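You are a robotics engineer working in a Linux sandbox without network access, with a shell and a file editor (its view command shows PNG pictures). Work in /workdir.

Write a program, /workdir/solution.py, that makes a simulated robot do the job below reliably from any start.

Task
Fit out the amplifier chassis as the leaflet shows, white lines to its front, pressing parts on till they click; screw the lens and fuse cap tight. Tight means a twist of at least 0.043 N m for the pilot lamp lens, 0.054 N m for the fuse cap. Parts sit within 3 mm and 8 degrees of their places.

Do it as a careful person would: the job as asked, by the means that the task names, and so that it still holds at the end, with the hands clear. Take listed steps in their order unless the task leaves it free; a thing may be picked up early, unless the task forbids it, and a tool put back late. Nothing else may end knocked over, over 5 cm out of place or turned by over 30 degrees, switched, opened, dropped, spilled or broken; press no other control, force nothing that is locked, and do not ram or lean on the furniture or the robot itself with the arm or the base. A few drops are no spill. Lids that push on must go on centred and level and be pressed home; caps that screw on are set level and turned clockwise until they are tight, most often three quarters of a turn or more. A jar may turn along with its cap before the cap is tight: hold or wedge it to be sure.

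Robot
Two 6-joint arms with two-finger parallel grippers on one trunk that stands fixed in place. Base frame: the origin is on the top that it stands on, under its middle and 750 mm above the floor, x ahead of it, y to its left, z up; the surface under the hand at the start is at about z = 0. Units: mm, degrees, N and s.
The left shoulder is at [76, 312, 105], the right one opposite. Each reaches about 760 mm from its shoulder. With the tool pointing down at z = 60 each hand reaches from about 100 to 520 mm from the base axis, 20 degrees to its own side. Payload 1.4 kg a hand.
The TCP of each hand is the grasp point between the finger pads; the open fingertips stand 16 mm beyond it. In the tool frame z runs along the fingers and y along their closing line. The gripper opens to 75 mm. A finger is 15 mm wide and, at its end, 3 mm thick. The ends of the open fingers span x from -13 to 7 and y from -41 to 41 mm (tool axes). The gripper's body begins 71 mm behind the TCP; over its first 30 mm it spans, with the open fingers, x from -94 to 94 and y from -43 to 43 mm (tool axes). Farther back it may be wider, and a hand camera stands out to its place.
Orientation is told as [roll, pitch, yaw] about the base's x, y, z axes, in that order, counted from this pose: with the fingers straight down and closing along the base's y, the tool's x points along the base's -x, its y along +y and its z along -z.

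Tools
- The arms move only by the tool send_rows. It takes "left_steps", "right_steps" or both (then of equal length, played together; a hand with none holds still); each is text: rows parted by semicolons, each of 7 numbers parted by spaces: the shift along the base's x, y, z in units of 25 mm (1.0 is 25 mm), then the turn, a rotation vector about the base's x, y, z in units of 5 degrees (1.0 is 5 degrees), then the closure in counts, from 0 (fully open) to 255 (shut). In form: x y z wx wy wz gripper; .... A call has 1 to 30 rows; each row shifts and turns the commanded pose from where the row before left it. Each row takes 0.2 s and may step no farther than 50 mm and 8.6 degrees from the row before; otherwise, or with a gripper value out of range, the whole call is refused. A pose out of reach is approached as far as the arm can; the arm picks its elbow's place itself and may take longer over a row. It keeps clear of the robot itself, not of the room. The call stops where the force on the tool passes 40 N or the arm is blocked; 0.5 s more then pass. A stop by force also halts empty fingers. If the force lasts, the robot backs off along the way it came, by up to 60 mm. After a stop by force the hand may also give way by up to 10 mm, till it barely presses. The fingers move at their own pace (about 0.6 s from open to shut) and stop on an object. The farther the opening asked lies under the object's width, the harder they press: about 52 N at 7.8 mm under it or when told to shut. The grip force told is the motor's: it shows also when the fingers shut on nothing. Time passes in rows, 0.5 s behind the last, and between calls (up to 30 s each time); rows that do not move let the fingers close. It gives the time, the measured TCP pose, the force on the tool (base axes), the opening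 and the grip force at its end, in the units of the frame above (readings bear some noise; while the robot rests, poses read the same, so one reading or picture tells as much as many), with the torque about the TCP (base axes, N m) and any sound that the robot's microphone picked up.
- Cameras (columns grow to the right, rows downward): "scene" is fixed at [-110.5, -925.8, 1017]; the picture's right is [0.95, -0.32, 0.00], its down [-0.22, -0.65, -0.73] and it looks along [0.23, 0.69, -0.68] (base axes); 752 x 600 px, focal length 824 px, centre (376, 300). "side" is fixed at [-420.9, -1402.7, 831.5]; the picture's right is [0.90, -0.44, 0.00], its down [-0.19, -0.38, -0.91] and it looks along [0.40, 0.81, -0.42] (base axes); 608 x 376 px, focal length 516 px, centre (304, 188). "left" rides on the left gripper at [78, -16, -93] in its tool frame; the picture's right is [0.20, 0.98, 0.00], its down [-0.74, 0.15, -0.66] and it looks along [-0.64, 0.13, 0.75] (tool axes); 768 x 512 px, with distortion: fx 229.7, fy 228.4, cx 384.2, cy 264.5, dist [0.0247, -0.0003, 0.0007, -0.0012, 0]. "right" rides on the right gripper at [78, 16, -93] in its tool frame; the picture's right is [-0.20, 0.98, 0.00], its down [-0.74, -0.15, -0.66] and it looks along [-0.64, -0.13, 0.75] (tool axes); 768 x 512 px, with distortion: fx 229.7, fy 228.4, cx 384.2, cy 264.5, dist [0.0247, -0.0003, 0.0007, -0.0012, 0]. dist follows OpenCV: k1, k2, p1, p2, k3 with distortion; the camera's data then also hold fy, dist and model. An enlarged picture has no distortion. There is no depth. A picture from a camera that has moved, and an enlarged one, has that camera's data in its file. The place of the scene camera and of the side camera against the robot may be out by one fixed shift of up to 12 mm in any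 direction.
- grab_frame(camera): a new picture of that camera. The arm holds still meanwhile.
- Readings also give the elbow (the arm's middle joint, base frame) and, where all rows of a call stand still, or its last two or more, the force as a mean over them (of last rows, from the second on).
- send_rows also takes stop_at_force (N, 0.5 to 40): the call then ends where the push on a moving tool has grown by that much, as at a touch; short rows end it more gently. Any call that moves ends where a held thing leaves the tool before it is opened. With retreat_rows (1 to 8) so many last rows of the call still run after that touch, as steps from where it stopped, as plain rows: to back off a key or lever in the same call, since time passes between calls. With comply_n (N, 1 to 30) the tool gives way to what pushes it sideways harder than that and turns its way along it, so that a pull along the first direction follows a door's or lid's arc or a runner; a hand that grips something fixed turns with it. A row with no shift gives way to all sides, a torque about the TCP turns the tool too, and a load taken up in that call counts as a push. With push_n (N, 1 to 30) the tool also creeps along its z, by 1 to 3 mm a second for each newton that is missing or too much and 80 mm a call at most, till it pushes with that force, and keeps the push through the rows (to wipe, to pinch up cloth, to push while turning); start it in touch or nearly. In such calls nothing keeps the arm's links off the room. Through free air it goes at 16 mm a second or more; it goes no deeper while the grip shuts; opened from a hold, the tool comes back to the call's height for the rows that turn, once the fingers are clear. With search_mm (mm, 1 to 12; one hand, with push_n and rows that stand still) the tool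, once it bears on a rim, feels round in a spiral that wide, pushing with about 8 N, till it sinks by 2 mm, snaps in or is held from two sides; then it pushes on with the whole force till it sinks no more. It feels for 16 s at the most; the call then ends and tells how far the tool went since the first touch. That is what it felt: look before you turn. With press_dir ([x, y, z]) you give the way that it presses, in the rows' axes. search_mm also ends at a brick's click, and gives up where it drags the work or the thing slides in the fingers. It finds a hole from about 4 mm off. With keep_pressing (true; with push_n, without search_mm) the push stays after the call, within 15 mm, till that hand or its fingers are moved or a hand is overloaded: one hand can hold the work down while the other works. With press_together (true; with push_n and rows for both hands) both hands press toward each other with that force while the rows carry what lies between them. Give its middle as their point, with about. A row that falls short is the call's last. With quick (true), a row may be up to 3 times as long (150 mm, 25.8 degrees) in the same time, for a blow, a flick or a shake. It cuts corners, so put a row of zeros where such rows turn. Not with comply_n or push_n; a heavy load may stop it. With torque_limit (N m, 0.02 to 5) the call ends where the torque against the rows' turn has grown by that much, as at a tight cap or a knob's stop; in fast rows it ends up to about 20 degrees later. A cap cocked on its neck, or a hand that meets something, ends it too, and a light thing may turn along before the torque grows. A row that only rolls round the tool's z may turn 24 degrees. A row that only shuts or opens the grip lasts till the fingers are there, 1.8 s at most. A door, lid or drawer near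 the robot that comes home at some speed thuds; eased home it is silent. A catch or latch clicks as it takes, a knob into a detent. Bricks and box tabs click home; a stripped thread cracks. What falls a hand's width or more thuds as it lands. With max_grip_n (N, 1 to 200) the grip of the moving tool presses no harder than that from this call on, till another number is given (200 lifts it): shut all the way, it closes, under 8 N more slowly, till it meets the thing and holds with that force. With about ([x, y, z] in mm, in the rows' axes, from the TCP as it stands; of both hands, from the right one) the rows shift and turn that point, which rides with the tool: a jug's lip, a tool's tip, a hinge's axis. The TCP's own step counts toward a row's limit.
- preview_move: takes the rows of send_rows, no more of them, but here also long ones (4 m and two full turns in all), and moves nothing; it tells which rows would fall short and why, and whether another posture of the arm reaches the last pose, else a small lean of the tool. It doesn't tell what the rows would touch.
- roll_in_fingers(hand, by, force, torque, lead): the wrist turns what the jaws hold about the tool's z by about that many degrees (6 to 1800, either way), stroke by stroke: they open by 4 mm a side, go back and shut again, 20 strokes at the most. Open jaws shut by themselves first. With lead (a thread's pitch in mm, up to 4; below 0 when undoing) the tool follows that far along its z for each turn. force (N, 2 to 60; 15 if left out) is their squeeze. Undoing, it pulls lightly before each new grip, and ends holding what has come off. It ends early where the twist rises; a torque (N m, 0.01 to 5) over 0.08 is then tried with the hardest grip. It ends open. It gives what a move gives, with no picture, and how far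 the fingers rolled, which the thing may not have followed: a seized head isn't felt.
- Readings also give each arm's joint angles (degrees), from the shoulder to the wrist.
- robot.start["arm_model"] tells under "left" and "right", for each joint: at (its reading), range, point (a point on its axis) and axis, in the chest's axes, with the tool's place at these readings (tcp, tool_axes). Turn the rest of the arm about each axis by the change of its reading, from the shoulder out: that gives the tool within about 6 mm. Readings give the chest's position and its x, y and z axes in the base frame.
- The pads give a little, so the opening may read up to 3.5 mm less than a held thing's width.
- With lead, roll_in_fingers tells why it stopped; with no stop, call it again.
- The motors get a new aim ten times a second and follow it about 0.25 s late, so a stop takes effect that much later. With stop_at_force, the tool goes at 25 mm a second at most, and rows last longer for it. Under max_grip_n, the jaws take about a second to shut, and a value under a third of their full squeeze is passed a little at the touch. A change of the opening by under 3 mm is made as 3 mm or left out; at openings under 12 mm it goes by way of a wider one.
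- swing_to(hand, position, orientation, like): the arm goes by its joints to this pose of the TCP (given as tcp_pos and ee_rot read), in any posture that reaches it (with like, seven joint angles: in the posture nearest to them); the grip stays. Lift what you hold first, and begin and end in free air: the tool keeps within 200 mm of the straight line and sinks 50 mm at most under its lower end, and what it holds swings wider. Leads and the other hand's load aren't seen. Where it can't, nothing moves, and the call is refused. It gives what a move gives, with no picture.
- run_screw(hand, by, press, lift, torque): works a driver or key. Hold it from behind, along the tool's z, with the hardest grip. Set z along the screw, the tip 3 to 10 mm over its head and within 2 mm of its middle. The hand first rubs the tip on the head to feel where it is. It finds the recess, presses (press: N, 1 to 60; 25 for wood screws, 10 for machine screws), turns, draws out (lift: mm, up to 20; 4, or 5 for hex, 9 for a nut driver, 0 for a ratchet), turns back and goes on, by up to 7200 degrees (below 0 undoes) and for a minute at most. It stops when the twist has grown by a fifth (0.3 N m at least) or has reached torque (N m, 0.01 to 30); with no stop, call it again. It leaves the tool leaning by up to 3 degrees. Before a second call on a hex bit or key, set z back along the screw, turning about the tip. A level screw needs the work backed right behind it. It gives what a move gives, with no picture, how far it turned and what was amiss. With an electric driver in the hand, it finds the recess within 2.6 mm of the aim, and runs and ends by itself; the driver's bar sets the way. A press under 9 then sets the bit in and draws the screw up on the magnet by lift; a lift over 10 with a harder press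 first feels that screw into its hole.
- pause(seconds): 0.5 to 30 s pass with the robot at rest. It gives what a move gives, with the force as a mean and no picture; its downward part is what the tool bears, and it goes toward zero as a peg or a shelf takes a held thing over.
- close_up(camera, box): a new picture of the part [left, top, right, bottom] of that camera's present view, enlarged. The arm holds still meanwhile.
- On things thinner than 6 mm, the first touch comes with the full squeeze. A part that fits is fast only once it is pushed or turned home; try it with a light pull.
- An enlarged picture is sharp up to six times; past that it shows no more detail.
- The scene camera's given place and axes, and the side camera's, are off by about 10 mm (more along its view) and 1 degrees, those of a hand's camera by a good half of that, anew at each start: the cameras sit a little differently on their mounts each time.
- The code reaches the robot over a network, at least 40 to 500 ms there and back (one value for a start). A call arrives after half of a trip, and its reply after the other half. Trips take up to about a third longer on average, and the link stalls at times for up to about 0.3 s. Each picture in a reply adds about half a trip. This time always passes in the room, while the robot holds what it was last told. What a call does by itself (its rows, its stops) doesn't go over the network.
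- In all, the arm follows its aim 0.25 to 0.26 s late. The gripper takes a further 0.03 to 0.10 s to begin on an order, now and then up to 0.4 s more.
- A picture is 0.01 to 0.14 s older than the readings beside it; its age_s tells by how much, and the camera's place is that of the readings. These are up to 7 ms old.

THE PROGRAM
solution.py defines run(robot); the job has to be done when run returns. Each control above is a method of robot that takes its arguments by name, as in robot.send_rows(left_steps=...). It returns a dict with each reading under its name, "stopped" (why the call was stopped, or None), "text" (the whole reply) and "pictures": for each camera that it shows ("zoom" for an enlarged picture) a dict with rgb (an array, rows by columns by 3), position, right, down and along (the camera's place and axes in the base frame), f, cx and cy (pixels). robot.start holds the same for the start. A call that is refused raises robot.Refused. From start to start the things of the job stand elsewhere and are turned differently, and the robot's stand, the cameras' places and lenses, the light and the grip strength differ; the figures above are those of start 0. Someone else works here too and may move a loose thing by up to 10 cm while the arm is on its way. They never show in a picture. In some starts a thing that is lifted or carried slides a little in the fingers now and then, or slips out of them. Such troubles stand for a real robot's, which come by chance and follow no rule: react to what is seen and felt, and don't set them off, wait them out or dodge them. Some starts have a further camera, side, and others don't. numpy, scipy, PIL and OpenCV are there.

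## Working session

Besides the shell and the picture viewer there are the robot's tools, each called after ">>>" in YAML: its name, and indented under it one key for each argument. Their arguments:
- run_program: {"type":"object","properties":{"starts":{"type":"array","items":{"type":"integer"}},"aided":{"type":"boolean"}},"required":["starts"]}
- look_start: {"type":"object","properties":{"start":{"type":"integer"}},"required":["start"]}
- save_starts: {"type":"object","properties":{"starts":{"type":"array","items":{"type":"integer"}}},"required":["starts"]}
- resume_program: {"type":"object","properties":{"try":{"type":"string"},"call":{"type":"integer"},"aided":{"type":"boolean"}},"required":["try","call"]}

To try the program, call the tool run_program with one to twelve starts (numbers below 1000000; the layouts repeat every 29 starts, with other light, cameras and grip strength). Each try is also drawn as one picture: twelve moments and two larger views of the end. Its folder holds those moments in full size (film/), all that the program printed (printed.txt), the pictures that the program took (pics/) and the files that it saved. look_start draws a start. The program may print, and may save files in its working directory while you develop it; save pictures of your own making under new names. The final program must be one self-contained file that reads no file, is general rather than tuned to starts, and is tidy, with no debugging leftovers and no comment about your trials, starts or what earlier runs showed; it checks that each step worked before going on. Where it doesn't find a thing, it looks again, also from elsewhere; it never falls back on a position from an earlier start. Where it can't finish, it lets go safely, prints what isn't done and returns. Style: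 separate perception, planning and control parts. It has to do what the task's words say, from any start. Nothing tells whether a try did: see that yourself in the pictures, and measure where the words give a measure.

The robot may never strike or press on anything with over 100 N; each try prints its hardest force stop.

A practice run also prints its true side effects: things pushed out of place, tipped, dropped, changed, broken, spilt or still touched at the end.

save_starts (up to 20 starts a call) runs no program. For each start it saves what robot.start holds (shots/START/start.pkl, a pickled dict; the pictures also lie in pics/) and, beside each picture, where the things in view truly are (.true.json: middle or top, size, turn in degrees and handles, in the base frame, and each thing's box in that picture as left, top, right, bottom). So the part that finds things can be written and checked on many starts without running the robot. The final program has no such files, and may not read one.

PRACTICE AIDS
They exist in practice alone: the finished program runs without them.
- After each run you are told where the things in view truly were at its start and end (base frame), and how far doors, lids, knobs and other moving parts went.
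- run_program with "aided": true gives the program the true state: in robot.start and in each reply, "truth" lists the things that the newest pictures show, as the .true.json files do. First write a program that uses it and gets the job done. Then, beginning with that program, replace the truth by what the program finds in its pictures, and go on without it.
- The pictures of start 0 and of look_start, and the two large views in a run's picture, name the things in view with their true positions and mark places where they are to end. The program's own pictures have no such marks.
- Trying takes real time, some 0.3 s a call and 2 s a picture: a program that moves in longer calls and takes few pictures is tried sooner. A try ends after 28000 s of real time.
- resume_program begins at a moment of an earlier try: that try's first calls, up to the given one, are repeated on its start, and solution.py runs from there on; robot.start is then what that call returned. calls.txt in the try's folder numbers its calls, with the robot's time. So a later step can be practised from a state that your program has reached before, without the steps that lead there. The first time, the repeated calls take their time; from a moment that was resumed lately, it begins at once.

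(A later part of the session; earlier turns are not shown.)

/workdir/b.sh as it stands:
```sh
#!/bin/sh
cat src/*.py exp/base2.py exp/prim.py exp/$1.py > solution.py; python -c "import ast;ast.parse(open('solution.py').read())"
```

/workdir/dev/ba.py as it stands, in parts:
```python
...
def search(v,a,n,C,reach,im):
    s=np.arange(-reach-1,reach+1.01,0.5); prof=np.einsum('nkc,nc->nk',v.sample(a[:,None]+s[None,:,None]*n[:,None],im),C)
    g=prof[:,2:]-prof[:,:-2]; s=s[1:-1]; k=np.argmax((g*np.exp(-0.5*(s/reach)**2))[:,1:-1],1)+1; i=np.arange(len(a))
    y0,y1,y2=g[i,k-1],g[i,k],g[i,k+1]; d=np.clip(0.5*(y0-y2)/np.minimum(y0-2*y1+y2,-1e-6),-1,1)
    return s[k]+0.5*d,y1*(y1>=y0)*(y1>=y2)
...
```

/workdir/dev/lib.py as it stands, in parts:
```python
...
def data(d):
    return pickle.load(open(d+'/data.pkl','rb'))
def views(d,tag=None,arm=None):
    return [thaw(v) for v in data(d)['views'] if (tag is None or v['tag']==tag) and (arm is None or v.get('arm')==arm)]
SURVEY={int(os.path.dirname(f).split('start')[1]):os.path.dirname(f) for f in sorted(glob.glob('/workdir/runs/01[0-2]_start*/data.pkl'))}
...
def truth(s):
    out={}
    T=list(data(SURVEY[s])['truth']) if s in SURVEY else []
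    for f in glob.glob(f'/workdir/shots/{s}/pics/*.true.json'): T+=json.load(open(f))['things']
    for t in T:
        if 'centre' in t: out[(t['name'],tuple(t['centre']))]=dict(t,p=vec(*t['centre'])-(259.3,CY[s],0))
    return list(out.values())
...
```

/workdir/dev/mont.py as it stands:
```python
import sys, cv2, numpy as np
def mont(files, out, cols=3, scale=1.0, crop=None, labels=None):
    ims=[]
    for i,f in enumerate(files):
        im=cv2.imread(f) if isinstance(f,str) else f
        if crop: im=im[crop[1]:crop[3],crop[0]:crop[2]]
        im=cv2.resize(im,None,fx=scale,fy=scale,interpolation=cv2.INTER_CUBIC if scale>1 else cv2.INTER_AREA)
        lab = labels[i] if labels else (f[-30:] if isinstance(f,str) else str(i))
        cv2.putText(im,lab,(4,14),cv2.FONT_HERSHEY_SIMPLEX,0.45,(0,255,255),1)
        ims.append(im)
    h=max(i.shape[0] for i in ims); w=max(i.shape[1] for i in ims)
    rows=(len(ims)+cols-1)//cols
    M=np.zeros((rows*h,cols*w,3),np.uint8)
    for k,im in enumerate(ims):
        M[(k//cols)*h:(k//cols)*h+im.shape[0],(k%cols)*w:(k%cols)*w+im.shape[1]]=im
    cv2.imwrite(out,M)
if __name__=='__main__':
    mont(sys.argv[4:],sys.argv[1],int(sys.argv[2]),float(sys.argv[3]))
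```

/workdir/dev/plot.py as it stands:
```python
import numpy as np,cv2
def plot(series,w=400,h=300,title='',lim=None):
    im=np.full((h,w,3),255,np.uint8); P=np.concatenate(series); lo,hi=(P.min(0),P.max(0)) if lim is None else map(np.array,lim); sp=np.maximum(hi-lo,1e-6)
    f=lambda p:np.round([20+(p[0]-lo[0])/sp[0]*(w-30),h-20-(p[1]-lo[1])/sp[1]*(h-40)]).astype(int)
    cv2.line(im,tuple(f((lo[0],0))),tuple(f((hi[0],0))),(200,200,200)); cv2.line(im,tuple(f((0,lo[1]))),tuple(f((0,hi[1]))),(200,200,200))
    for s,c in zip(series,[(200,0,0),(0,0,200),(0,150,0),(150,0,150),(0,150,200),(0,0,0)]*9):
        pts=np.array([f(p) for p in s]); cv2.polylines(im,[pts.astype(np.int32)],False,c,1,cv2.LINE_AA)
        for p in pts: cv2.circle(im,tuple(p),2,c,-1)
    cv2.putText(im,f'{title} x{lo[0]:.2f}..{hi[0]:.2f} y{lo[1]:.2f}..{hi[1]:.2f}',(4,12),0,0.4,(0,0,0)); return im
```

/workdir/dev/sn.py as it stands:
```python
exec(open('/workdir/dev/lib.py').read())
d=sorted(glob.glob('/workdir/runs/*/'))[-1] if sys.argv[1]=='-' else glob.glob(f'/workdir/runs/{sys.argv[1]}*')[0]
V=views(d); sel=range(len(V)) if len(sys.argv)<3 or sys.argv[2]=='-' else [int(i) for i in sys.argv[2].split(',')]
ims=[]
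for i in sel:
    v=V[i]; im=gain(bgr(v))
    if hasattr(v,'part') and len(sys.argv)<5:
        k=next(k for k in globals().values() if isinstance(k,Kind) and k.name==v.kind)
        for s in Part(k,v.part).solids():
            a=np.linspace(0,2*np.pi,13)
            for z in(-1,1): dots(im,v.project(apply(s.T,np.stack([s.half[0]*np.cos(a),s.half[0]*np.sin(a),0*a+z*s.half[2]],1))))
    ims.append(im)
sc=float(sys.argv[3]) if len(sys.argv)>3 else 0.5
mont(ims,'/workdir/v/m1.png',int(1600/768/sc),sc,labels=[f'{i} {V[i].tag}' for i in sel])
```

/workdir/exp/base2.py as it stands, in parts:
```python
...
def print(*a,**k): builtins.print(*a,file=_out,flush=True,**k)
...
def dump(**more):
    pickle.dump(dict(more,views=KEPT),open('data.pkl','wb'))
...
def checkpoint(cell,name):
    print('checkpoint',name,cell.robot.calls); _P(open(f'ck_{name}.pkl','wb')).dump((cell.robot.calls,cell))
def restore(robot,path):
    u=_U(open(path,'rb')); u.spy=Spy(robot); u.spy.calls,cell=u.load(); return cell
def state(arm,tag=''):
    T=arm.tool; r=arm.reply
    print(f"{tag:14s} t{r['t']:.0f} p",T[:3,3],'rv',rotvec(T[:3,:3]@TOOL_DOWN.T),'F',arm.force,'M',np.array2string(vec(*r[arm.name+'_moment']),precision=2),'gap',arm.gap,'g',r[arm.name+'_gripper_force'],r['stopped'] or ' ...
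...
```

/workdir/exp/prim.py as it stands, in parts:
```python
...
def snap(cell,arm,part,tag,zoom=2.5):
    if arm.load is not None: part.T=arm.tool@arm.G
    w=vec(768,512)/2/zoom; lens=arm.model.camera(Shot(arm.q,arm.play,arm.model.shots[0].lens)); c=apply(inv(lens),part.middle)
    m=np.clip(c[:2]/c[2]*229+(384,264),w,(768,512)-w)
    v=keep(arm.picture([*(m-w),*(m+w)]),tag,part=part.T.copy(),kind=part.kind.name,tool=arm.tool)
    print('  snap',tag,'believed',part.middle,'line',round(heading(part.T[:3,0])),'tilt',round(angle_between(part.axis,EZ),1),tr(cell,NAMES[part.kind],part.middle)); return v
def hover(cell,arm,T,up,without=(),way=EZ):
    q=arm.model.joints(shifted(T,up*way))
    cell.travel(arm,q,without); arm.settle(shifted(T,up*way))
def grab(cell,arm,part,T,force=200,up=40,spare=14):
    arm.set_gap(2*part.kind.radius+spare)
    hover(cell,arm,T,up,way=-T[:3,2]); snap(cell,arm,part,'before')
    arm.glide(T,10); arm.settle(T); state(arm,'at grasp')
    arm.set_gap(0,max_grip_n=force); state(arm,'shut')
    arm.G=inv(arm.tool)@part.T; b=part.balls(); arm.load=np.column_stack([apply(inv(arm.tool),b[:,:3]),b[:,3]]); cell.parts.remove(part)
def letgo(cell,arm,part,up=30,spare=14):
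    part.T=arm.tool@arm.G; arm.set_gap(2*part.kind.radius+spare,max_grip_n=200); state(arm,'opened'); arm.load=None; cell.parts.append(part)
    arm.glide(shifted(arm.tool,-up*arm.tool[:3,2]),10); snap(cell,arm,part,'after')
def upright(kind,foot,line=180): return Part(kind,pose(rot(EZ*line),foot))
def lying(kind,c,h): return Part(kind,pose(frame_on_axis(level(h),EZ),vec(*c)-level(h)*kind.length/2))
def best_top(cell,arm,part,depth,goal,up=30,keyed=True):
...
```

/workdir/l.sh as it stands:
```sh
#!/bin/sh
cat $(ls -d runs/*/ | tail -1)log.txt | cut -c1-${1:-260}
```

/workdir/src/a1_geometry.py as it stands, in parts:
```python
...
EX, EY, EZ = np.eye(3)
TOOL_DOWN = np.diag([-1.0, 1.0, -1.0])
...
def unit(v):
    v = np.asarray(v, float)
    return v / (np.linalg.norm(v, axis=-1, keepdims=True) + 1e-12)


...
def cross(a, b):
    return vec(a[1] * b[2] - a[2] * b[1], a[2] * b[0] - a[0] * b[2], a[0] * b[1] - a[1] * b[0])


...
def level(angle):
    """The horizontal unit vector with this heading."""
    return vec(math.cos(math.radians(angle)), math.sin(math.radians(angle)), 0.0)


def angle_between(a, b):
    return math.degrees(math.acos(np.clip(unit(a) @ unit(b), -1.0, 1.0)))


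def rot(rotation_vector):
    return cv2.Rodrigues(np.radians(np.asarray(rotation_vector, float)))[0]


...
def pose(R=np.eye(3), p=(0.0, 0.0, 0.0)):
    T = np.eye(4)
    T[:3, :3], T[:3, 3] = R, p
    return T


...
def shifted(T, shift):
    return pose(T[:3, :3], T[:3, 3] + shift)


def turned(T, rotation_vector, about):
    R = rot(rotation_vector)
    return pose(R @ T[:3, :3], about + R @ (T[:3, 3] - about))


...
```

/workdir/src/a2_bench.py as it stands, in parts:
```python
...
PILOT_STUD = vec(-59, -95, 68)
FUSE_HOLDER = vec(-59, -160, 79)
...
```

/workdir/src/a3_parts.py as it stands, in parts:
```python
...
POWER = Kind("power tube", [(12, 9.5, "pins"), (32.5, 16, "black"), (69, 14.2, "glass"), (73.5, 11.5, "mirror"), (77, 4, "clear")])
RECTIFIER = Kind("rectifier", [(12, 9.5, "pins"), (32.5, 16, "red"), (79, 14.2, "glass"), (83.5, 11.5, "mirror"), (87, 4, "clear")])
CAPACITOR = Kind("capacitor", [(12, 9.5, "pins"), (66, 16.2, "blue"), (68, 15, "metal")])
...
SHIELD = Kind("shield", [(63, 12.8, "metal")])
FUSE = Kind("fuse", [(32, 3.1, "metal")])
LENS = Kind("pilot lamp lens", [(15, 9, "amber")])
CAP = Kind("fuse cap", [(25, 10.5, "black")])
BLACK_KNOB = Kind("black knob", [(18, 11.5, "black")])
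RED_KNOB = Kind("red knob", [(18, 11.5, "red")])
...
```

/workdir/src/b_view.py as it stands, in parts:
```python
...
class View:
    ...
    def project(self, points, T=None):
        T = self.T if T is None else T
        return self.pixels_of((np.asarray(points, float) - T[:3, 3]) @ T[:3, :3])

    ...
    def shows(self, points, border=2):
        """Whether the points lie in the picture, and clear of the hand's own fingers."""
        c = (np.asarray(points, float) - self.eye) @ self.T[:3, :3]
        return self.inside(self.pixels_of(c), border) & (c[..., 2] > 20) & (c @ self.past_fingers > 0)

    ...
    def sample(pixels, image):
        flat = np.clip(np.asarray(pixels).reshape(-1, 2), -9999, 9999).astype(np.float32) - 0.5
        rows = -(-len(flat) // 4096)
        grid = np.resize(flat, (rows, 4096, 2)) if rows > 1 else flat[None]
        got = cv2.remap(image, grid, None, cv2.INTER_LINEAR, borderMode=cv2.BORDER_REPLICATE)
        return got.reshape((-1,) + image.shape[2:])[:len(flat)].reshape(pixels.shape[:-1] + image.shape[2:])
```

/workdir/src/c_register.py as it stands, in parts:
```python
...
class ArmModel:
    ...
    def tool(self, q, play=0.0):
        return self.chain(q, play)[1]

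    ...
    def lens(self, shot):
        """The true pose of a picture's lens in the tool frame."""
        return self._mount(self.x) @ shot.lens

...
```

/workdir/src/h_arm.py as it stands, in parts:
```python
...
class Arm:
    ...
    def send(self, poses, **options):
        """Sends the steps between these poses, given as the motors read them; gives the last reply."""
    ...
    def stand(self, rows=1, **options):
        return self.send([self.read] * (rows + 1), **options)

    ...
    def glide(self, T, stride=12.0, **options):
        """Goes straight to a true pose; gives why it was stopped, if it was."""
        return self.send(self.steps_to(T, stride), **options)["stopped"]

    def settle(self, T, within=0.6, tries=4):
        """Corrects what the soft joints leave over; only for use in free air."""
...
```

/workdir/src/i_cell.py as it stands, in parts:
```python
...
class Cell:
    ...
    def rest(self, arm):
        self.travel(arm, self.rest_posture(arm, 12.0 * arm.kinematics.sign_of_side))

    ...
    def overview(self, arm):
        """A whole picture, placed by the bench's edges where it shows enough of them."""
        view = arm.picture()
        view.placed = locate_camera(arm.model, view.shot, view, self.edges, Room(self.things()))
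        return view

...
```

>>> resume_program:
  try: "013_start12"
  call: 44

```text
start 12: the program ran to its end; ended at 201 s after 151 calls; force stops 0; side effects: none; picture: runs/019_start12/film.png
truly, at the start (base frame, mm): mains fuse middle [217.0, 447.0, 25.0], turned -90.0 degrees; power tube middle [331.0, 567.0, 51.0], turned -65.0 degrees; power tube middle [331.0, 451.0, 51.0], turned -120.0 degrees; rectifier tube middle [331.0, 625.0, 56.0], turned -75.0 degrees; filter capacitor middle [331.0, 509.0, 46.0], turned -110.0 degrees; preamp tube middle [226.0, 545.0, 19.0], turned -34.0 degrees; preamp tube middle [238.0, 499.0, 19.0], turned -171.0 degrees; preamp tube middle [223.0, 642.0, 19.0], turned -95.0 degrees; tube shield middle [339.0, -135.0, 41.0], turned -90.0 degrees; tube shield middle [339.0, -187.0, 41.0], turned -90.0 degrees; tube shield middle [219.0, -268.0, 20.0], turned -8.0 degrees; fuse cap middle [210.0, -222.0, 22.0], turned 25.0 degrees; amplifier knob middle [292.0, -33.0, 18.0], turned 35.0 degrees; amplifier knob middle [239.0, -101.0, 18.0], turned -29.0 degrees; amplifier knob middle [276.0, -143.0, 18.0], turned -80.0 degrees; amplifier knob middle [232.0, -152.0, 18.0], turned -149.0 degrees
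truly, at the end (base frame, mm): mains fuse middle [217.0, 447.0, 25.0], turned -90.0 degrees; power tube middle [331.0, 567.0, 51.0], turned -65.0 degrees; power tube middle [331.0, 451.0, 51.0], turned -120.0 degrees; rectifier tube middle [331.0, 625.0, 56.0], turned -75.0 degrees; filter capacitor middle [331.0, 509.0, 46.0], turned -110.0 degrees; preamp tube middle [226.0, 545.0, 19.0], turned -34.0 degrees; preamp tube middle [238.0, 499.0, 19.0], turned -171.0 degrees; tube shield middle [339.0, -135.0, 41.0], turned -90.0 degrees; tube shield middle [339.0, -187.0, 41.0], turned -90.0 degrees; tube shield middle [219.0, -268.0, 20.0], turned -8.0 degrees; fuse cap middle [210.0, -222.0, 22.0], turned 25.0 degrees; pilot lamp lens middle [339.0, -84.0, 17.0], turned -90.0 degrees; amplifier knob middle [292.0, -33.0, 18.0], turned 35.0 degrees; amplifier knob middle [239.0, -101.0, 18.0], turned -29.0 degrees; amplifier knob middle [276.0, -143.0, 18.0], turned -80.0 degrees; amplifier knob middle [232.0, -152.0, 18.0], turned -149.0 degrees
```

```bash
cd /workdir && ./l.sh; python - <<'E'
exec(open('/workdir/dev/lib.py').read())
from plot import plot
o=data(sorted(glob.glob('runs/*/'))[-1])['out']
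ims=[plot([np.column_stack([r[:,0],r[:,j+1]-r[:,0]]) for r in o],500,330,f'joint {j}: read-cmd vs cmd') for j in range(6)]
cv2.imwrite('v/m1.png',np.vstack([np.hstack(ims[:3]),np.hstack(ims[3:])]))
E
```

```text
[  0.5 -12.1 116.1  77.1   0.4  -0.3]
[ 75.9  23.   78.3  76.6   2.4 -72.5]
```

View /workdir/v/m1.png

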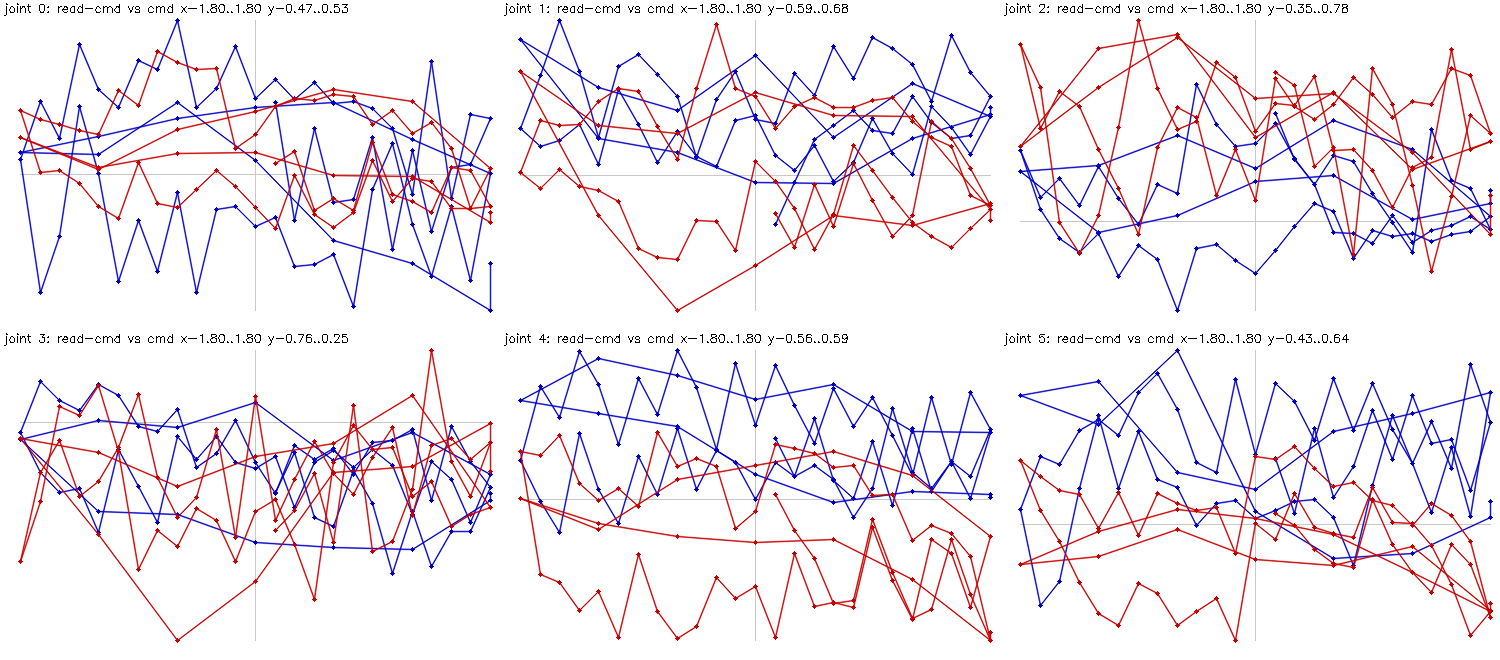

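```bash
cd /workdir
cat >> exp/prim.py <<'E'
def carry(cell,arm,part,goal,depth,keyed=True,force=200,lift=25,over=16):
    T,G=best_top(cell,arm,part,depth,goal,depth+22,keyed)
    grab(cell,arm,part,T,force,up=depth+22); arm.glide(shifted(T,lift*EZ),8)
    hover(cell,arm,G,over); return G
def foot(arm): return (arm.tool@arm.G)[:3,3]
def spiral(arm,r0,r1,turns,per=10,down=0,phase=0,**k):
    n=int(turns*per); P=[arm.read]+[shifted(arm.read,(r0+(r1-r0)*i/n)*level(phase+360*i/per)-down*EZ) for i in range(n-1)]+[shifted(arm.read,-down*EZ)]
    return arm.send(P,**k)
E
cat > exp/e11.py <<'E'
def trials(cell,arm,part,goal,G,hole=None):
    rng=np.random.default_rng(1); top=goal[2,3]
    def above(xy,up=3):
        T=pose(G[:3,:3],(*xy,top+up))@pose(p=-arm.G[:3,3]); arm.glide(shifted(T,4*EZ),6); arm.settle(T,0.7,3)
    def down(d): arm.glide(shifted(arm.tool,(top-d-foot(arm)[2])*EZ),2)
    def own(d,r1,turns,per):
        down(d); l=foot(arm)
        if l[2]<top-1.8: return 'direct'
        spiral(arm,1,r1,turns,per); return ''
    S={'own2.5/5/6/10':lambda:own(2.5,5,6,10),'own4/6/6/10':lambda:own(4,6,6,10),'own3/5/4/15':lambda:own(3,5,4,15),
       'builtin6':lambda:(down(1),arm.stand(5,push_n=5,search_mm=6))[1]['stopped'] and 'stop',
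       'push1':lambda:(down(1),spiral(arm,1,5,6,10,push_n=1))[1]['stopped']}
    hole=goal[:2,3].copy(); found=[]
    for rep in range(4):
        for name,f in S.items():
            off=level(rng.uniform(0,360))[:2]*(1.5 if found else 0.5); above(hole+off); p0=foot(arm); t=arm.reply['t']
            r=f(); p=foot(arm); ok=p[2]<top-1.8
            if ok: found.append(p[:2]); hole=np.mean(found,0)
            print(f'{name:15s}','IN ' if ok else 'no ','from',p0[:2]-hole,'end',p-(*hole,top),'F',arm.force,'tilt',round(angle_between(arm.tool[:3,2],-EZ),1),'dt',round(arm.reply['t']-t),r or '')
            arm.glide(shifted(arm.tool,12*EZ),4)
    print('hole',hole-goal[:2,3]); above(hole); snap(cell,arm,part,'end',5)
def run(robot):
    cell=restore(robot,'/workdir/runs/013_start12/ck_cal.pkl'); cell.cy=200; L,R=cell.left,cell.right
    P=[upright(POWER,(71.8,251,12.5),-210),upright(CAPACITOR,(71.8,309,12.5),-200),upright(POWER,(71.8,367,12.5),-155),upright(RECTIFIER,(71.8,425,12.5),-165)]
    fuse=upright(FUSE,(-42.3,247,9)); lens=upright(LENS,(79.7,-284,9.3)); cap=upright(CAP,(-49.3,-422,9.3)); knob=upright(RED_KNOB,(32.7,-233,9),-55)
    sh=[upright(SHIELD,(79.7,-335,9.3)),upright(SHIELD,(79.7,-387,9.3)),lying(SHIELD,(-40,-468,20),-98)]
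    cell.parts=P+[fuse,lens,cap,knob]+sh+[upright(BLACK_KNOB,(x,y,9)) for x,y in((-20,-301),(17,-343),(-27,-352))]
    try:
        print('== fuse'); goal=pose(p=FUSE_HOLDER); G=carry(cell,L,fuse,goal,-4,False,over=6,lift=20)
        a=foot(L); v=cell.overview(L); print('learned',v.placed,foot(L)-a); checkpoint(cell,'fuse_over')
        trials(cell,L,fuse,goal,G@L.G if 0 else pose(G[:3,:3]))
        L.glide(shifted(L.tool,20*EZ)); cell.rest(L)
        print('== lens'); goal=pose(p=PILOT_STUD); G=carry(cell,R,lens,goal,-6,False,over=8)
        a=foot(R); v=cell.overview(R); print('learned',v.placed,foot(R)-a); checkpoint(cell,'lens_over')
        trials(cell,R,lens,goal,pose(G[:3,:3]))
    except Exception: print(traceback.format_exc()); builtins.print('EXC')
    dump()
E
./b.sh e11
```

```text
(no output)
```

>>> resume_program:
  try: "013_start12"
  call: 44
  aided: true

```text
start 12: the program ran to its end; ended at 873 s after 343 calls; force stops 0; side effects: amp lens is still touched; amp fuse is still touched; picture: runs/020_start12/film.png
truly, at the start (base frame, mm): mains fuse middle [217.0, 447.0, 25.0], turned -90.0 degrees; power tube middle [331.0, 567.0, 51.0], turned -65.0 degrees; power tube middle [331.0, 451.0, 51.0], turned -120.0 degrees; rectifier tube middle [331.0, 625.0, 56.0], turned -75.0 degrees; filter capacitor middle [331.0, 509.0, 46.0], turned -110.0 degrees; preamp tube middle [226.0, 545.0, 19.0], turned -34.0 degrees; preamp tube middle [238.0, 499.0, 19.0], turned -171.0 degrees; preamp tube middle [223.0, 642.0, 19.0], turned -95.0 degrees; tube shield middle [339.0, -135.0, 41.0], turned -90.0 degrees; tube shield middle [339.0, -187.0, 41.0], turned -90.0 degrees; tube shield middle [219.0, -268.0, 20.0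], turned -8.0 degrees; fuse cap middle [210.0, -222.0, 22.0], turned 25.0 degrees; amplifier knob middle [292.0, -33.0, 18.0], turned 35.0 degrees; amplifier knob middle [239.0, -101.0, 18.0], turned -29.0 degrees; amplifier knob middle [276.0, -143.0, 18.0], turned -80.0 degrees; amplifier knob middle [232.0, -152.0, 18.0], turned -149.0 degrees
truly, at the end (base frame, mm): mains fuse middle [229.0, 338.0, 182.0], turned 154.0 degrees; power tube middle [331.0, 567.0, 51.0], turned -65.0 degrees; power tube middle [331.0, 451.0, 51.0], turned -120.0 degrees; rectifier tube middle [331.0, 625.0, 56.0], turned -75.0 degrees; filter capacitor middle [331.0, 509.0, 46.0], turned -110.0 degrees; preamp tube middle [224.0, 546.0, 19.0], turned 142.0 degrees; preamp tube middle [235.0, 498.0, 19.0], turned -172.0 degrees; preamp tube middle [222.0, 637.0, 19.0], turned -98.0 degrees; tube shield middle [339.0, -135.0, 41.0], turned -90.0 degrees; tube shield middle [339.0, -187.0, 41.0], turned -90.0 degrees; tube shield middle [219.0, -270.0, 20.0], turned -8.0 degrees; fuse cap middle [210.0, -222.0, 22.0], turned 25.0 degrees; pilot lamp lens middle [204.0, 105.0, 78.0], turned -57.0 degrees; amplifier knob middle [292.0, -33.0, 18.0], turned 35.0 degrees; amplifier knob middle [239.0, -101.0, 18.0], turned -28.0 degrees; amplifier knob middle [276.0, -143.0, 18.0], turned -80.0 degrees
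```

```bash
cd /workdir && ./l.sh 200 | grep -v "^at grasp\|^shut\|best"
```

```text
== fuse
  snap before believed [-42.3 247.   25. ] line 180 tilt 0.0 true [-42.3 247.   25. ] yaw -90.0 tilt 0
learned True [ 0.6  1.4 -0.9]
checkpoint fuse_over 64
own2.5/5/6/10   IN  from [-0.5 -0.7] end [ 0.   0.  -3.5] F [-0.4 -0.7  0.5] tilt 1.0 dt 14 
own4/6/6/10     no  from [ 1.4 -0.8] end [ 0.1 -4.8  0.2] F [ 0.3 -1.8  3.4] tilt 0.5 dt 15 
own3/5/4/15     IN  from [0.6 1.2] end [ 0.3  0.2 -3.9] F [-0.5 -0.9  1.3] tilt 0.1 dt 14 
builtin6        no  from [2.5 0.2] end [ 5.8 -4.9 -0.1] F [-0.3  1.   5.8] tilt 0.8 dt 18 
push1           IN  from [-0.5  2.3] end [ -0.7  -0.8 -18. ] F [ 0.3 -0.6  2.5] tilt 0.7 dt 14 
own2.5/5/6/10   IN  from [-1.4  1. ] end [-0.4  0.2 -2.9] F [ 1.2 -1.2  1. ] tilt 0.4 dt 14 
own4/6/6/10     IN  from [ 0.1 -1. ] end [ 0.3 -0.1 -4.2] F [ 1.6 -1.7  0.1] tilt 0.3 dt 15 
own3/5/4/15     IN  from [-1.1  1.2] end [-0.3 -0.2 -2.8] F [ 0.4 -0.5 -0.3] tilt 0.3 dt 15 
builtin6        IN  from [-1.7  0.3] end [ -0.   -1.4 -18.5] F [0.  1.  5.5] tilt 2.1 dt 19 
push1           IN  from [1.8 0.5] end [  0.1  -0.7 -18.3] F [-0.6 -0.3  2.2] tilt 0.5 dt 14 
own2.5/5/6/10   IN  from [ 0.3 -1.3] end [-0.2  0.4 -3. ] F [-1.3  1.1 -1.1] tilt 0.2 dt 1 direct
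own4/6/6/10     IN  from [-1.7 -0.5] end [-0.8 -0.4 -3.6] F [ 0.6 -0.4 -0.3] tilt 0.2 dt 1 direct
own3/5/4/15     IN  from [-0.9  2.2] end [-0.   0.2 -3.2] F [-0.5 -0.8  0.2] tilt 0.7 dt 14 
builtin6        IN  from [ 0.3 -0.4] end [ -0.4  -1.2 -18.2] F [-0.2  1.6  5.5] tilt 3.2 dt 19 
push1           IN  from [-0.5  2.3] end [ -0.2   0.4 -13. ] F [ 0.9 -1.8 -0.3] tilt 0.3 dt 14 
own2.5/5/6/10   IN  from [-1.8  0.6] end [-0.4 -0.  -2.4] F [ 1.2 -1.3  0.6] tilt 0.6 dt 14 
own4/6/6/10     IN  from [-0.4  1.3] end [ 0.3  0.3 -3. ] F [ 0.1 -1.6  0.7] tilt 0.3 dt 15 
own3/5/4/15     IN  from [-1.4  1.2] end [ 0.2  0.3 -3.5] F [ 0.2 -0.8  0.2] tilt 0.4 dt 15 
builtin6        IN  from [0.5 0.9] end [ -1.6  -0.8 -18. ] F [0.1 1.  5.1] tilt 0.6 dt 10 stop
push1           IN  from [0.2 2.5] end [ -0.1  -0.7 -18.3] F [-0.8 -1.1  3.5] tilt 0.8 dt 14 
hole [-1.   0.7]
  snap end believed [ -58.9 -158.6   97.1] line 100 tilt 0.1 true [ -58.3 -160.    97. ] yaw -167.0 tilt 1
== lens
  snap before believed [  79.7 -284.    16.8] line 180 tilt 0.0 true [  79.7 -284.    17. ] yaw -90.0 tilt 0
learned True [-0.7  0.7 -0. ]
checkpoint lens_over 232
own2.5/5/6/10   no  from [-1.5 -0.8] end [-3.   1.2  0.1] F [1.  0.7 0.4] tilt 0.4 dt 14 
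own4/6/6/10     no  from [ 0.6 -0.5] end [ 3.7  1.5 -0.5] F [-0.4 -1.6  0.9] tilt 1.0 dt 14 
own3/5/4/15     no  from [ 0.7 -0.1] end [ 2.9 -1.1 -0.6] F [ 0.2 -1.2 -0.9] tilt 0.4 dt 15 
builtin6        no  from [ 0.6 -0. ] end [-2.2 -0.3 -0.5] F [-0.3 -0.2  5.5] tilt 5.4 dt 19 
push1           no  from [0.7 0.7] end [ 2.2  2.7 -0.3] F [0.6 0.3 2. ] tilt 1.5 dt 14 
own2.5/5/6/10   no  from [ 1.  -0.3] end [ 0.1 -1.  -0.7] F [ 0.3 -3.3 -0.2] tilt 0.4 dt 14 
own4/6/6/10     no  from [-0.5 -0.1] end [-0.8  0.3 -0.5] F [-0.1 -0.7  0.3] tilt 0.4 dt 14 
own3/5/4/15     no  from [-0.2 -0.4] end [-2.8  0.5  0.9] F [-0.1 -2.7 -0.6] tilt 0.1 dt 14 
builtin6        no  from [-0.3 -0.1] end [-4.3 -1.1 -0.8] F [-0.1 -0.1  5.6] tilt 4.9 dt 18 
push1           no  from [ 0. -0.] end [ 2.3  1.3 -0.6] F [ 0.1 -1.   1.3] tilt 1.1 dt 14 
own2.5/5/6/10   no  from [ 0.3 -1.3] end [ 1.3 -1.2  3.8] F [-0.8  0.5  0.4] tilt 0.7 dt 14 
own4/6/6/10     no  from [ 0.3 -1.5] end [ 2.1 -1.4 -0.6] F [-0.8 -0.3 -0.2] tilt 0.7 dt 14 
own3/5/4/15     no  from [-0.9  0.6] end [ 0.9  2.  -0.7] F [-1.2 -2.6 -0.5] tilt 0.8 dt 15 
builtin6        no  from [-0.9 -0.5] end [-2.  -2.2 -0.9] F [-0.3 -0.1  5.6] tilt 5.5 dt 18 
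push1           no  from [-0.6 -0.1] end [ 2.5  2.2 -0.7] F [-0.4 -0.8  1.2] tilt 1.7 dt 14 
own2.5/5/6/10   no  from [-0.3  0.9] end [ 2.2  0.3 -0.5] F [-0.6 -0.8 -0.8] tilt 0.8 dt 14 
own4/6/6/10     no  from [-1.1  1. ] end [ 1.3  1.6 -0.5] F [ 0.2 -0.9  2.1] tilt 1.1 dt 14 
own3/5/4/15     no  from [ 0.4 -0.2] end [ 2.  -1.9 -0.6] F [ 0.  -0.5 -0.5] tilt 0.5 dt 14 
builtin6        no  from [ 1.8 -0.1] end [-2.2 -0.8 -0.7] F [-0.2 -0.2  5.5] tilt 5.0 dt 18 
push1           no  from [0.8 0.4] end [ 4.7  1.8 -0.7] F [-0.1 -1.1  0.4] tilt 1.6 dt 14 
hole [0. 0.]
  snap end believed [-59.2 -95.2  78.1] line -140 tilt 0.4 true [-55.3 -95.   78. ] yaw -57.0 tilt 3
```

```bash
cd /workdir
cat > exp/e12.py <<'E'
def run(robot):
    cell=restore(robot,'/workdir/runs/013_start12/ck_cal.pkl'); cell.cy=200; L,R=cell.left,cell.right
    P=[upright(POWER,(71.8,251,12.5),-210),upright(CAPACITOR,(71.8,309,12.5),-200),upright(POWER,(71.8,367,12.5),-155),upright(RECTIFIER,(71.8,425,12.5),-165)]
    fuse=upright(FUSE,(-42.3,247,9)); lens=upright(LENS,(79.7,-284,9.3)); cap=upright(CAP,(-49.3,-422,9.3)); knob=upright(RED_KNOB,(32.7,-233,9),-55)
    sh=[upright(SHIELD,(79.7,-335,9.3)),upright(SHIELD,(79.7,-387,9.3)),lying(SHIELD,(-40,-468,20),-98)]
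    cell.parts=P+[fuse,lens,cap,knob]+sh+[upright(BLACK_KNOB,(x,y,9)) for x,y in((-20,-301),(17,-343),(-27,-352))]
    def side(part,tag):
        part.T=R.tool@R.G if R.load is not None else part.T; snap(cell,L,part,tag,6)
    try:
        # left camera low in front as a witness
        T=pose(rot(EX*-25)@rot(EZ*-90)@TOOL_DOWN,(-75,-20,125))
        print('== lens'); goal=pose(p=PILOT_STUD); G=carry(cell,R,lens,goal,-4,False,force=20,over=8)
        a=foot(R); v=cell.overview(R); print('learned',v.placed,foot(R)-a)
        R.settle(shifted(G,3*EZ)); snap(cell,R,lens,'over',6); R.glide(shifted(G,-2*EZ),2); state(R,'down'); print(foot(R)); snap(cell,R,lens,'down',6); checkpoint(cell,'lens_down')
        cell.robot.talk=True; print(R.q)
        for i in range(6):
            T=R.tool; R.send([R.read]+[turned(R.read,-EZ*6*k,R.read[:3,3]) for k in range(1,6)],push_n=2); state(R,'turn'); print(foot(R),R.q[5]); snap(cell,R,lens,'turn',6)
        checkpoint(cell,'lens_turned')
        letgo(cell,R,lens)
    except Exception: print(traceback.format_exc()); builtins.print('EXC')
    dump()
E
./b.sh e12
```

```text
(no output)
```

>>> resume_program:
  try: "013_start12"
  call: 44
  aided: true

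```text
start 12: the program ran to its end; ended at 113 s after 43 calls; force stops 0; side effects: amp chassis is still touched; picture: runs/021_start12/film.png
truly, at the start (base frame, mm): mains fuse middle [217.0, 447.0, 25.0], turned -90.0 degrees; power tube middle [331.0, 567.0, 51.0], turned -65.0 degrees; power tube middle [331.0, 451.0, 51.0], turned -120.0 degrees; rectifier tube middle [331.0, 625.0, 56.0], turned -75.0 degrees; filter capacitor middle [331.0, 509.0, 46.0], turned -110.0 degrees; preamp tube middle [226.0, 545.0, 19.0], turned -34.0 degrees; preamp tube middle [238.0, 499.0, 19.0], turned -171.0 degrees; preamp tube middle [223.0, 642.0, 19.0], turned -95.0 degrees; tube shield middle [339.0, -135.0, 41.0], turned -90.0 degrees; tube shield middle [339.0, -187.0, 41.0], turned -90.0 degrees; tube shield middle [219.0, -268.0, 20.0], turned -8.0 degrees; fuse cap middle [210.0, -222.0, 22.0], turned 25.0 degrees; amplifier knob middle [292.0, -33.0, 18.0], turned 35.0 degrees; amplifier knob middle [239.0, -101.0, 18.0], turned -29.0 degrees; amplifier knob middle [276.0, -143.0, 18.0], turned -80.0 degrees; amplifier knob middle [232.0, -152.0, 18.0], turned -149.0 degrees
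truly, at the end (base frame, mm): mains fuse middle [217.0, 447.0, 25.0], turned -90.0 degrees; power tube middle [331.0, 567.0, 51.0], turned -65.0 degrees; power tube middle [331.0, 451.0, 51.0], turned -120.0 degrees; rectifier tube middle [331.0, 625.0, 56.0], turned -75.0 degrees; filter capacitor middle [331.0, 509.0, 46.0], turned -110.0 degrees; preamp tube middle [224.0, 547.0, 19.0], turned 142.0 degrees; preamp tube middle [235.0, 498.0, 19.0], turned -172.0 degrees; tube shield middle [339.0, -135.0, 41.0], turned -90.0 degrees; tube shield middle [339.0, -187.0, 41.0], turned -90.0 degrees; tube shield middle [219.0, -268.0, 20.0], turned -8.0 degrees; fuse cap middle [210.0, -222.0, 22.0], turned 25.0 degrees; pilot lamp lens middle [205.0, 77.0, 67.0], turned -31.0 degrees; amplifier knob middle [292.0, -33.0, 18.0], turned 35.0 degrees; amplifier knob middle [239.0, -101.0, 18.0], turned -28.0 degrees; amplifier knob middle [276.0, -143.0, 18.0], turned -80.0 degrees; amplifier knob middle [232.0, -152.0, 18.0], turned -149.0 degrees
```

```bash
cd /workdir && ./l.sh 200 | grep -v "^at grasp\|^shut\|best"; python dev/sn.py - 0,1,2,5,8,9 0.66
```

```text
== lens
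  snap before believed [  79.7 -284.    16.8] line 180 tilt 0.0 true [  79.7 -284.    17. ] yaw -90.0 tilt 0
learned True [-1.8  1.6 -0.9]
  snap over believed [-58.8 -96.2  79.2] line -140 tilt 0.3 true [-56.3 -95.   80. ] yaw -59.0 tilt 1
down           t103 p [-59.4 -94.7  87.6] rv [   0.     0.6 -170. ] F [-1.1 -0.3  0. ] M [ 0.    0.   -0.02] gap 17.6 g 16.6 
[-59.9 -94.9  68.6]
  snap down believed [-59.9 -95.   76.1] line -140 tilt 0.5 true [-56.3 -94.   77. ] yaw -60.0 tilt 1
checkpoint lens_down 72
[  77.1   30.7   72.9   73.9    1.  -111.1]
   > 73 send_rows {'push_n': 2} 
turn           t104 p [-57.8 -95.7  85.9] rv [ -1.7  -0.1 159.7] F [-0.4  1.1  4.8] M [-0.03  0.05  0.  ] gap 17.6 g 16.5 
[-58.1 -95.9  66.8] -80.24712806804507
  snap turn believed [-58.2 -95.9  74.3] line -170 tilt 1.1 true [-54.3 -97.   76. ] yaw -90.0 tilt 0
   > 75 send_rows {'push_n': 2} 
turn           t106 p [-59.  -96.9  85.1] rv [ -2.3   0.9 130. ] F [-2.  -4.4  2.7] M [0.03 0.02 0.  ] gap 17.6 g 17.2 
[-59.1 -97.2  66.1] -51.29793077330077
  snap turn believed [-59.3 -97.   73.6] line 160 tilt 2.0 true [-57.3 -98.   76. ] yaw -119.0 tilt 1
   > 77 send_rows {'push_n': 2} right hand out of reach, approached as far as the arm can: row 5 (row 5: joint 4 at its end (1 is at the shoulder); short by 0.0 mm and 4.0 degrees)
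turn           t108 p [-60. -96.  85.] rv [ -1.7   1.1 104.7] F [-2.6 -5.4  2. ] M [ 0.09 -0.05 -0.01] gap 17.6 g 17.0 
[-60.3 -96.   66. ] -27.83563971396437
  snap turn believed [-60.4 -95.8  73.5] line 135 tilt 1.7 true [-58.3 -97.   76. ] yaw -145.0 tilt 2
   > 79 send_rows {'push_n': 2} right hand out of reach, approached as far as the arm can: row 1 (row 1: joint 4 at its end (1 is at the shoulder); short by 0.0 mm and 3.0 degrees)
turn           t109 p [-59.9 -95.5  85.1] rv [ -1.5   0.7 102.1] F [0.1 1.8 5.8] M [0.01 0.01 0.02] gap 17.6 g 16.9 
[-60.2 -95.5  66.1] -25.46920159080341
  snap turn believed [-60.2 -95.3  73.6] line 132 tilt 1.4 true [-59.3 -97.   76. ] yaw -147.0 tilt 1
   > 81 send_rows {'push_n': 2} right hand out of reach, approached as far as the arm can: row 1 (row 1: joint 4 at its end (1 is at the shoulder); short by 0.0 mm and 3.0 degrees)
turn           t110 p [-59.9 -95.8  85.3] rv [-1.2  0.3 99.4] F [0.6 4.4 5.8] M [ 0.02 -0.02  0.02] gap 17.6 g 16.8 
[-60.1 -95.6  66.3] -23.026708771665188
  snap turn believed [-60.2 -95.5  73.8] line 129 tilt 1.1 true [-59.3 -98.   76. ] yaw -150.0 tilt 1
   > 83 send_rows {'push_n': 2} right hand out of reach, approached as far as the arm can: row 1 (row 1: joint 4 at its end (1 is at the shoulder); short by 0.0 mm and 3.0 degrees)
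turn           t111 p [-60.3 -96.3  84.9] rv [-1.1  0.  96.3] F [-0.5 -0.6  3.9] M [ 0.05 -0.02 -0.02] gap 17.6 g 17.2 
[-60.4 -96.   65.9] -20.15356485471643
  snap turn believed [-60.5 -95.9  73.4] line 126 tilt 1.0 true [-59.3 -98.   76. ] yaw -153.0 tilt 1
checkpoint lens_turned 84
   > 85 send_rows {'max_grip_n': 200} 
opened         t112 p [-59.5 -97.8  75.6] rv [-1.9  1.4 96.1] F [-0.5 -0.8  1.8] M [ 0.03 -0.05 -0.02] gap 31.7 g 0.1 
   > 86 send_rows {} right hand out of reach, approached as far as the arm can: row 1 (row 1: joint 4 at its end (1 is at the shoulder); short by 11.0 mm and 0.0 degrees)
  snap after believed [-60.5 -95.9  73.4] line 126 tilt 1.0 true [ -55.3 -125.    67. ] yaw -19.0 tilt 139
```

View /workdir/v/m1.png

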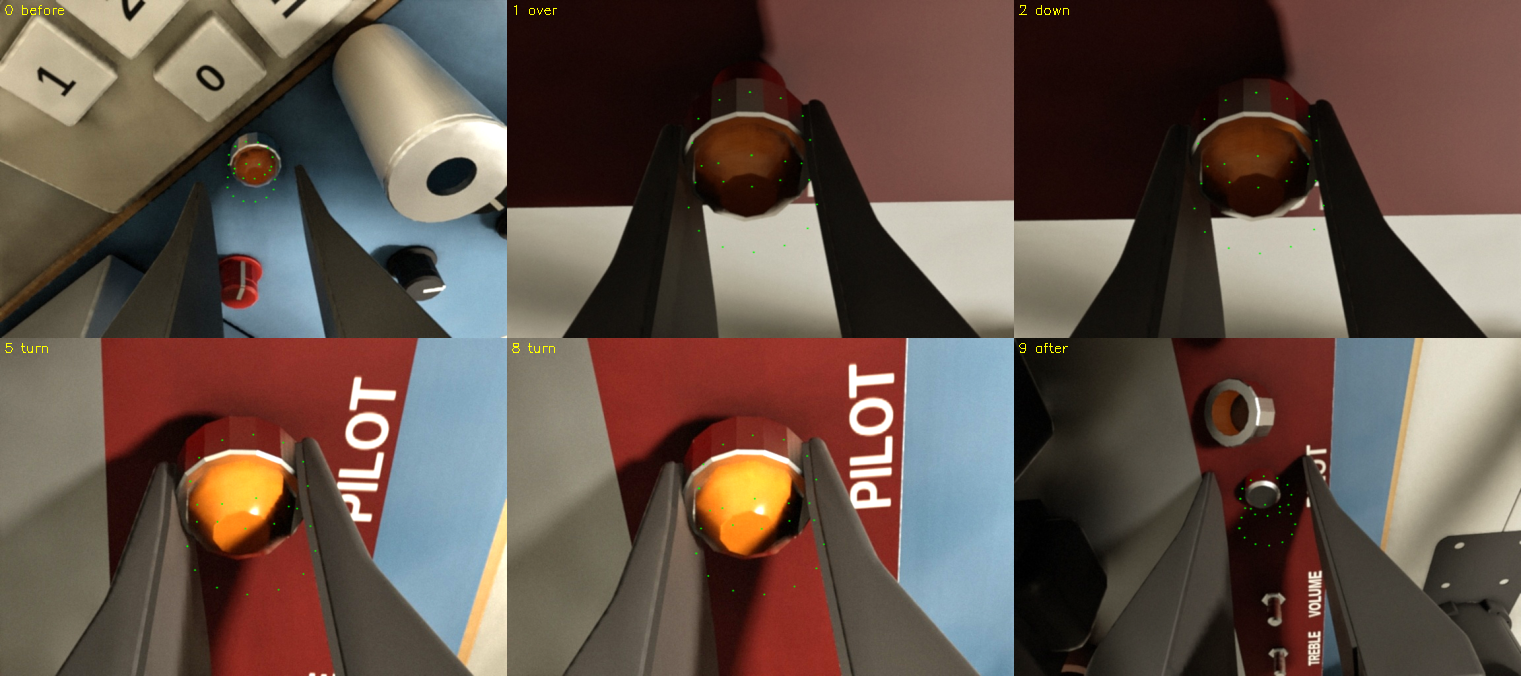

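```bash
cd /workdir
cat > dev/t19.py <<'E'
exec(open('/workdir/dev/lib.py').read())
def cut(v,c,s=7,W=18):
    d=unit(v.eye-c); side=unit(cross(EZ,d)); up=cross(d,side)
    u=np.arange(W,-W,-1/s); P=c+u[:,None,None]*up-u[None,:,None]*side
    im=v.sample(v.project(P),v.rgb)[...,::-1].copy(); im=(255*(im/max(np.percentile(im,97),40)*0.9).clip(0,1)**0.7).astype(np.uint8)
    return im,math.degrees(math.asin(d[2]))
ims=[];lab=[]
for name,ls in (('amplifier knob',(0,1,2,7,9,10)),('fuse cap',(0,1,2,7,9,11)),('pilot lamp lens',(0,1,2)),('mains fuse',(0,1,3))):
  for s in ls:
    T=[t for t in truth(s) if t['name']==name]; c=T[0]['p']
    V=[v for v in views(SURVEY[s],'zoom') if v.shows(c[None],40).all()]
    v=min(V,key=lambda v:unit(v.eye-c)[2]); im,e=cut(v,c); ims.append(im); lab.append(f"{s} el{e:.0f} {T[0]['size']}")
mont(ims,'v/m1.png',6,1,labels=lab)
E
python dev/t19.py
```

```text
(no output)
```

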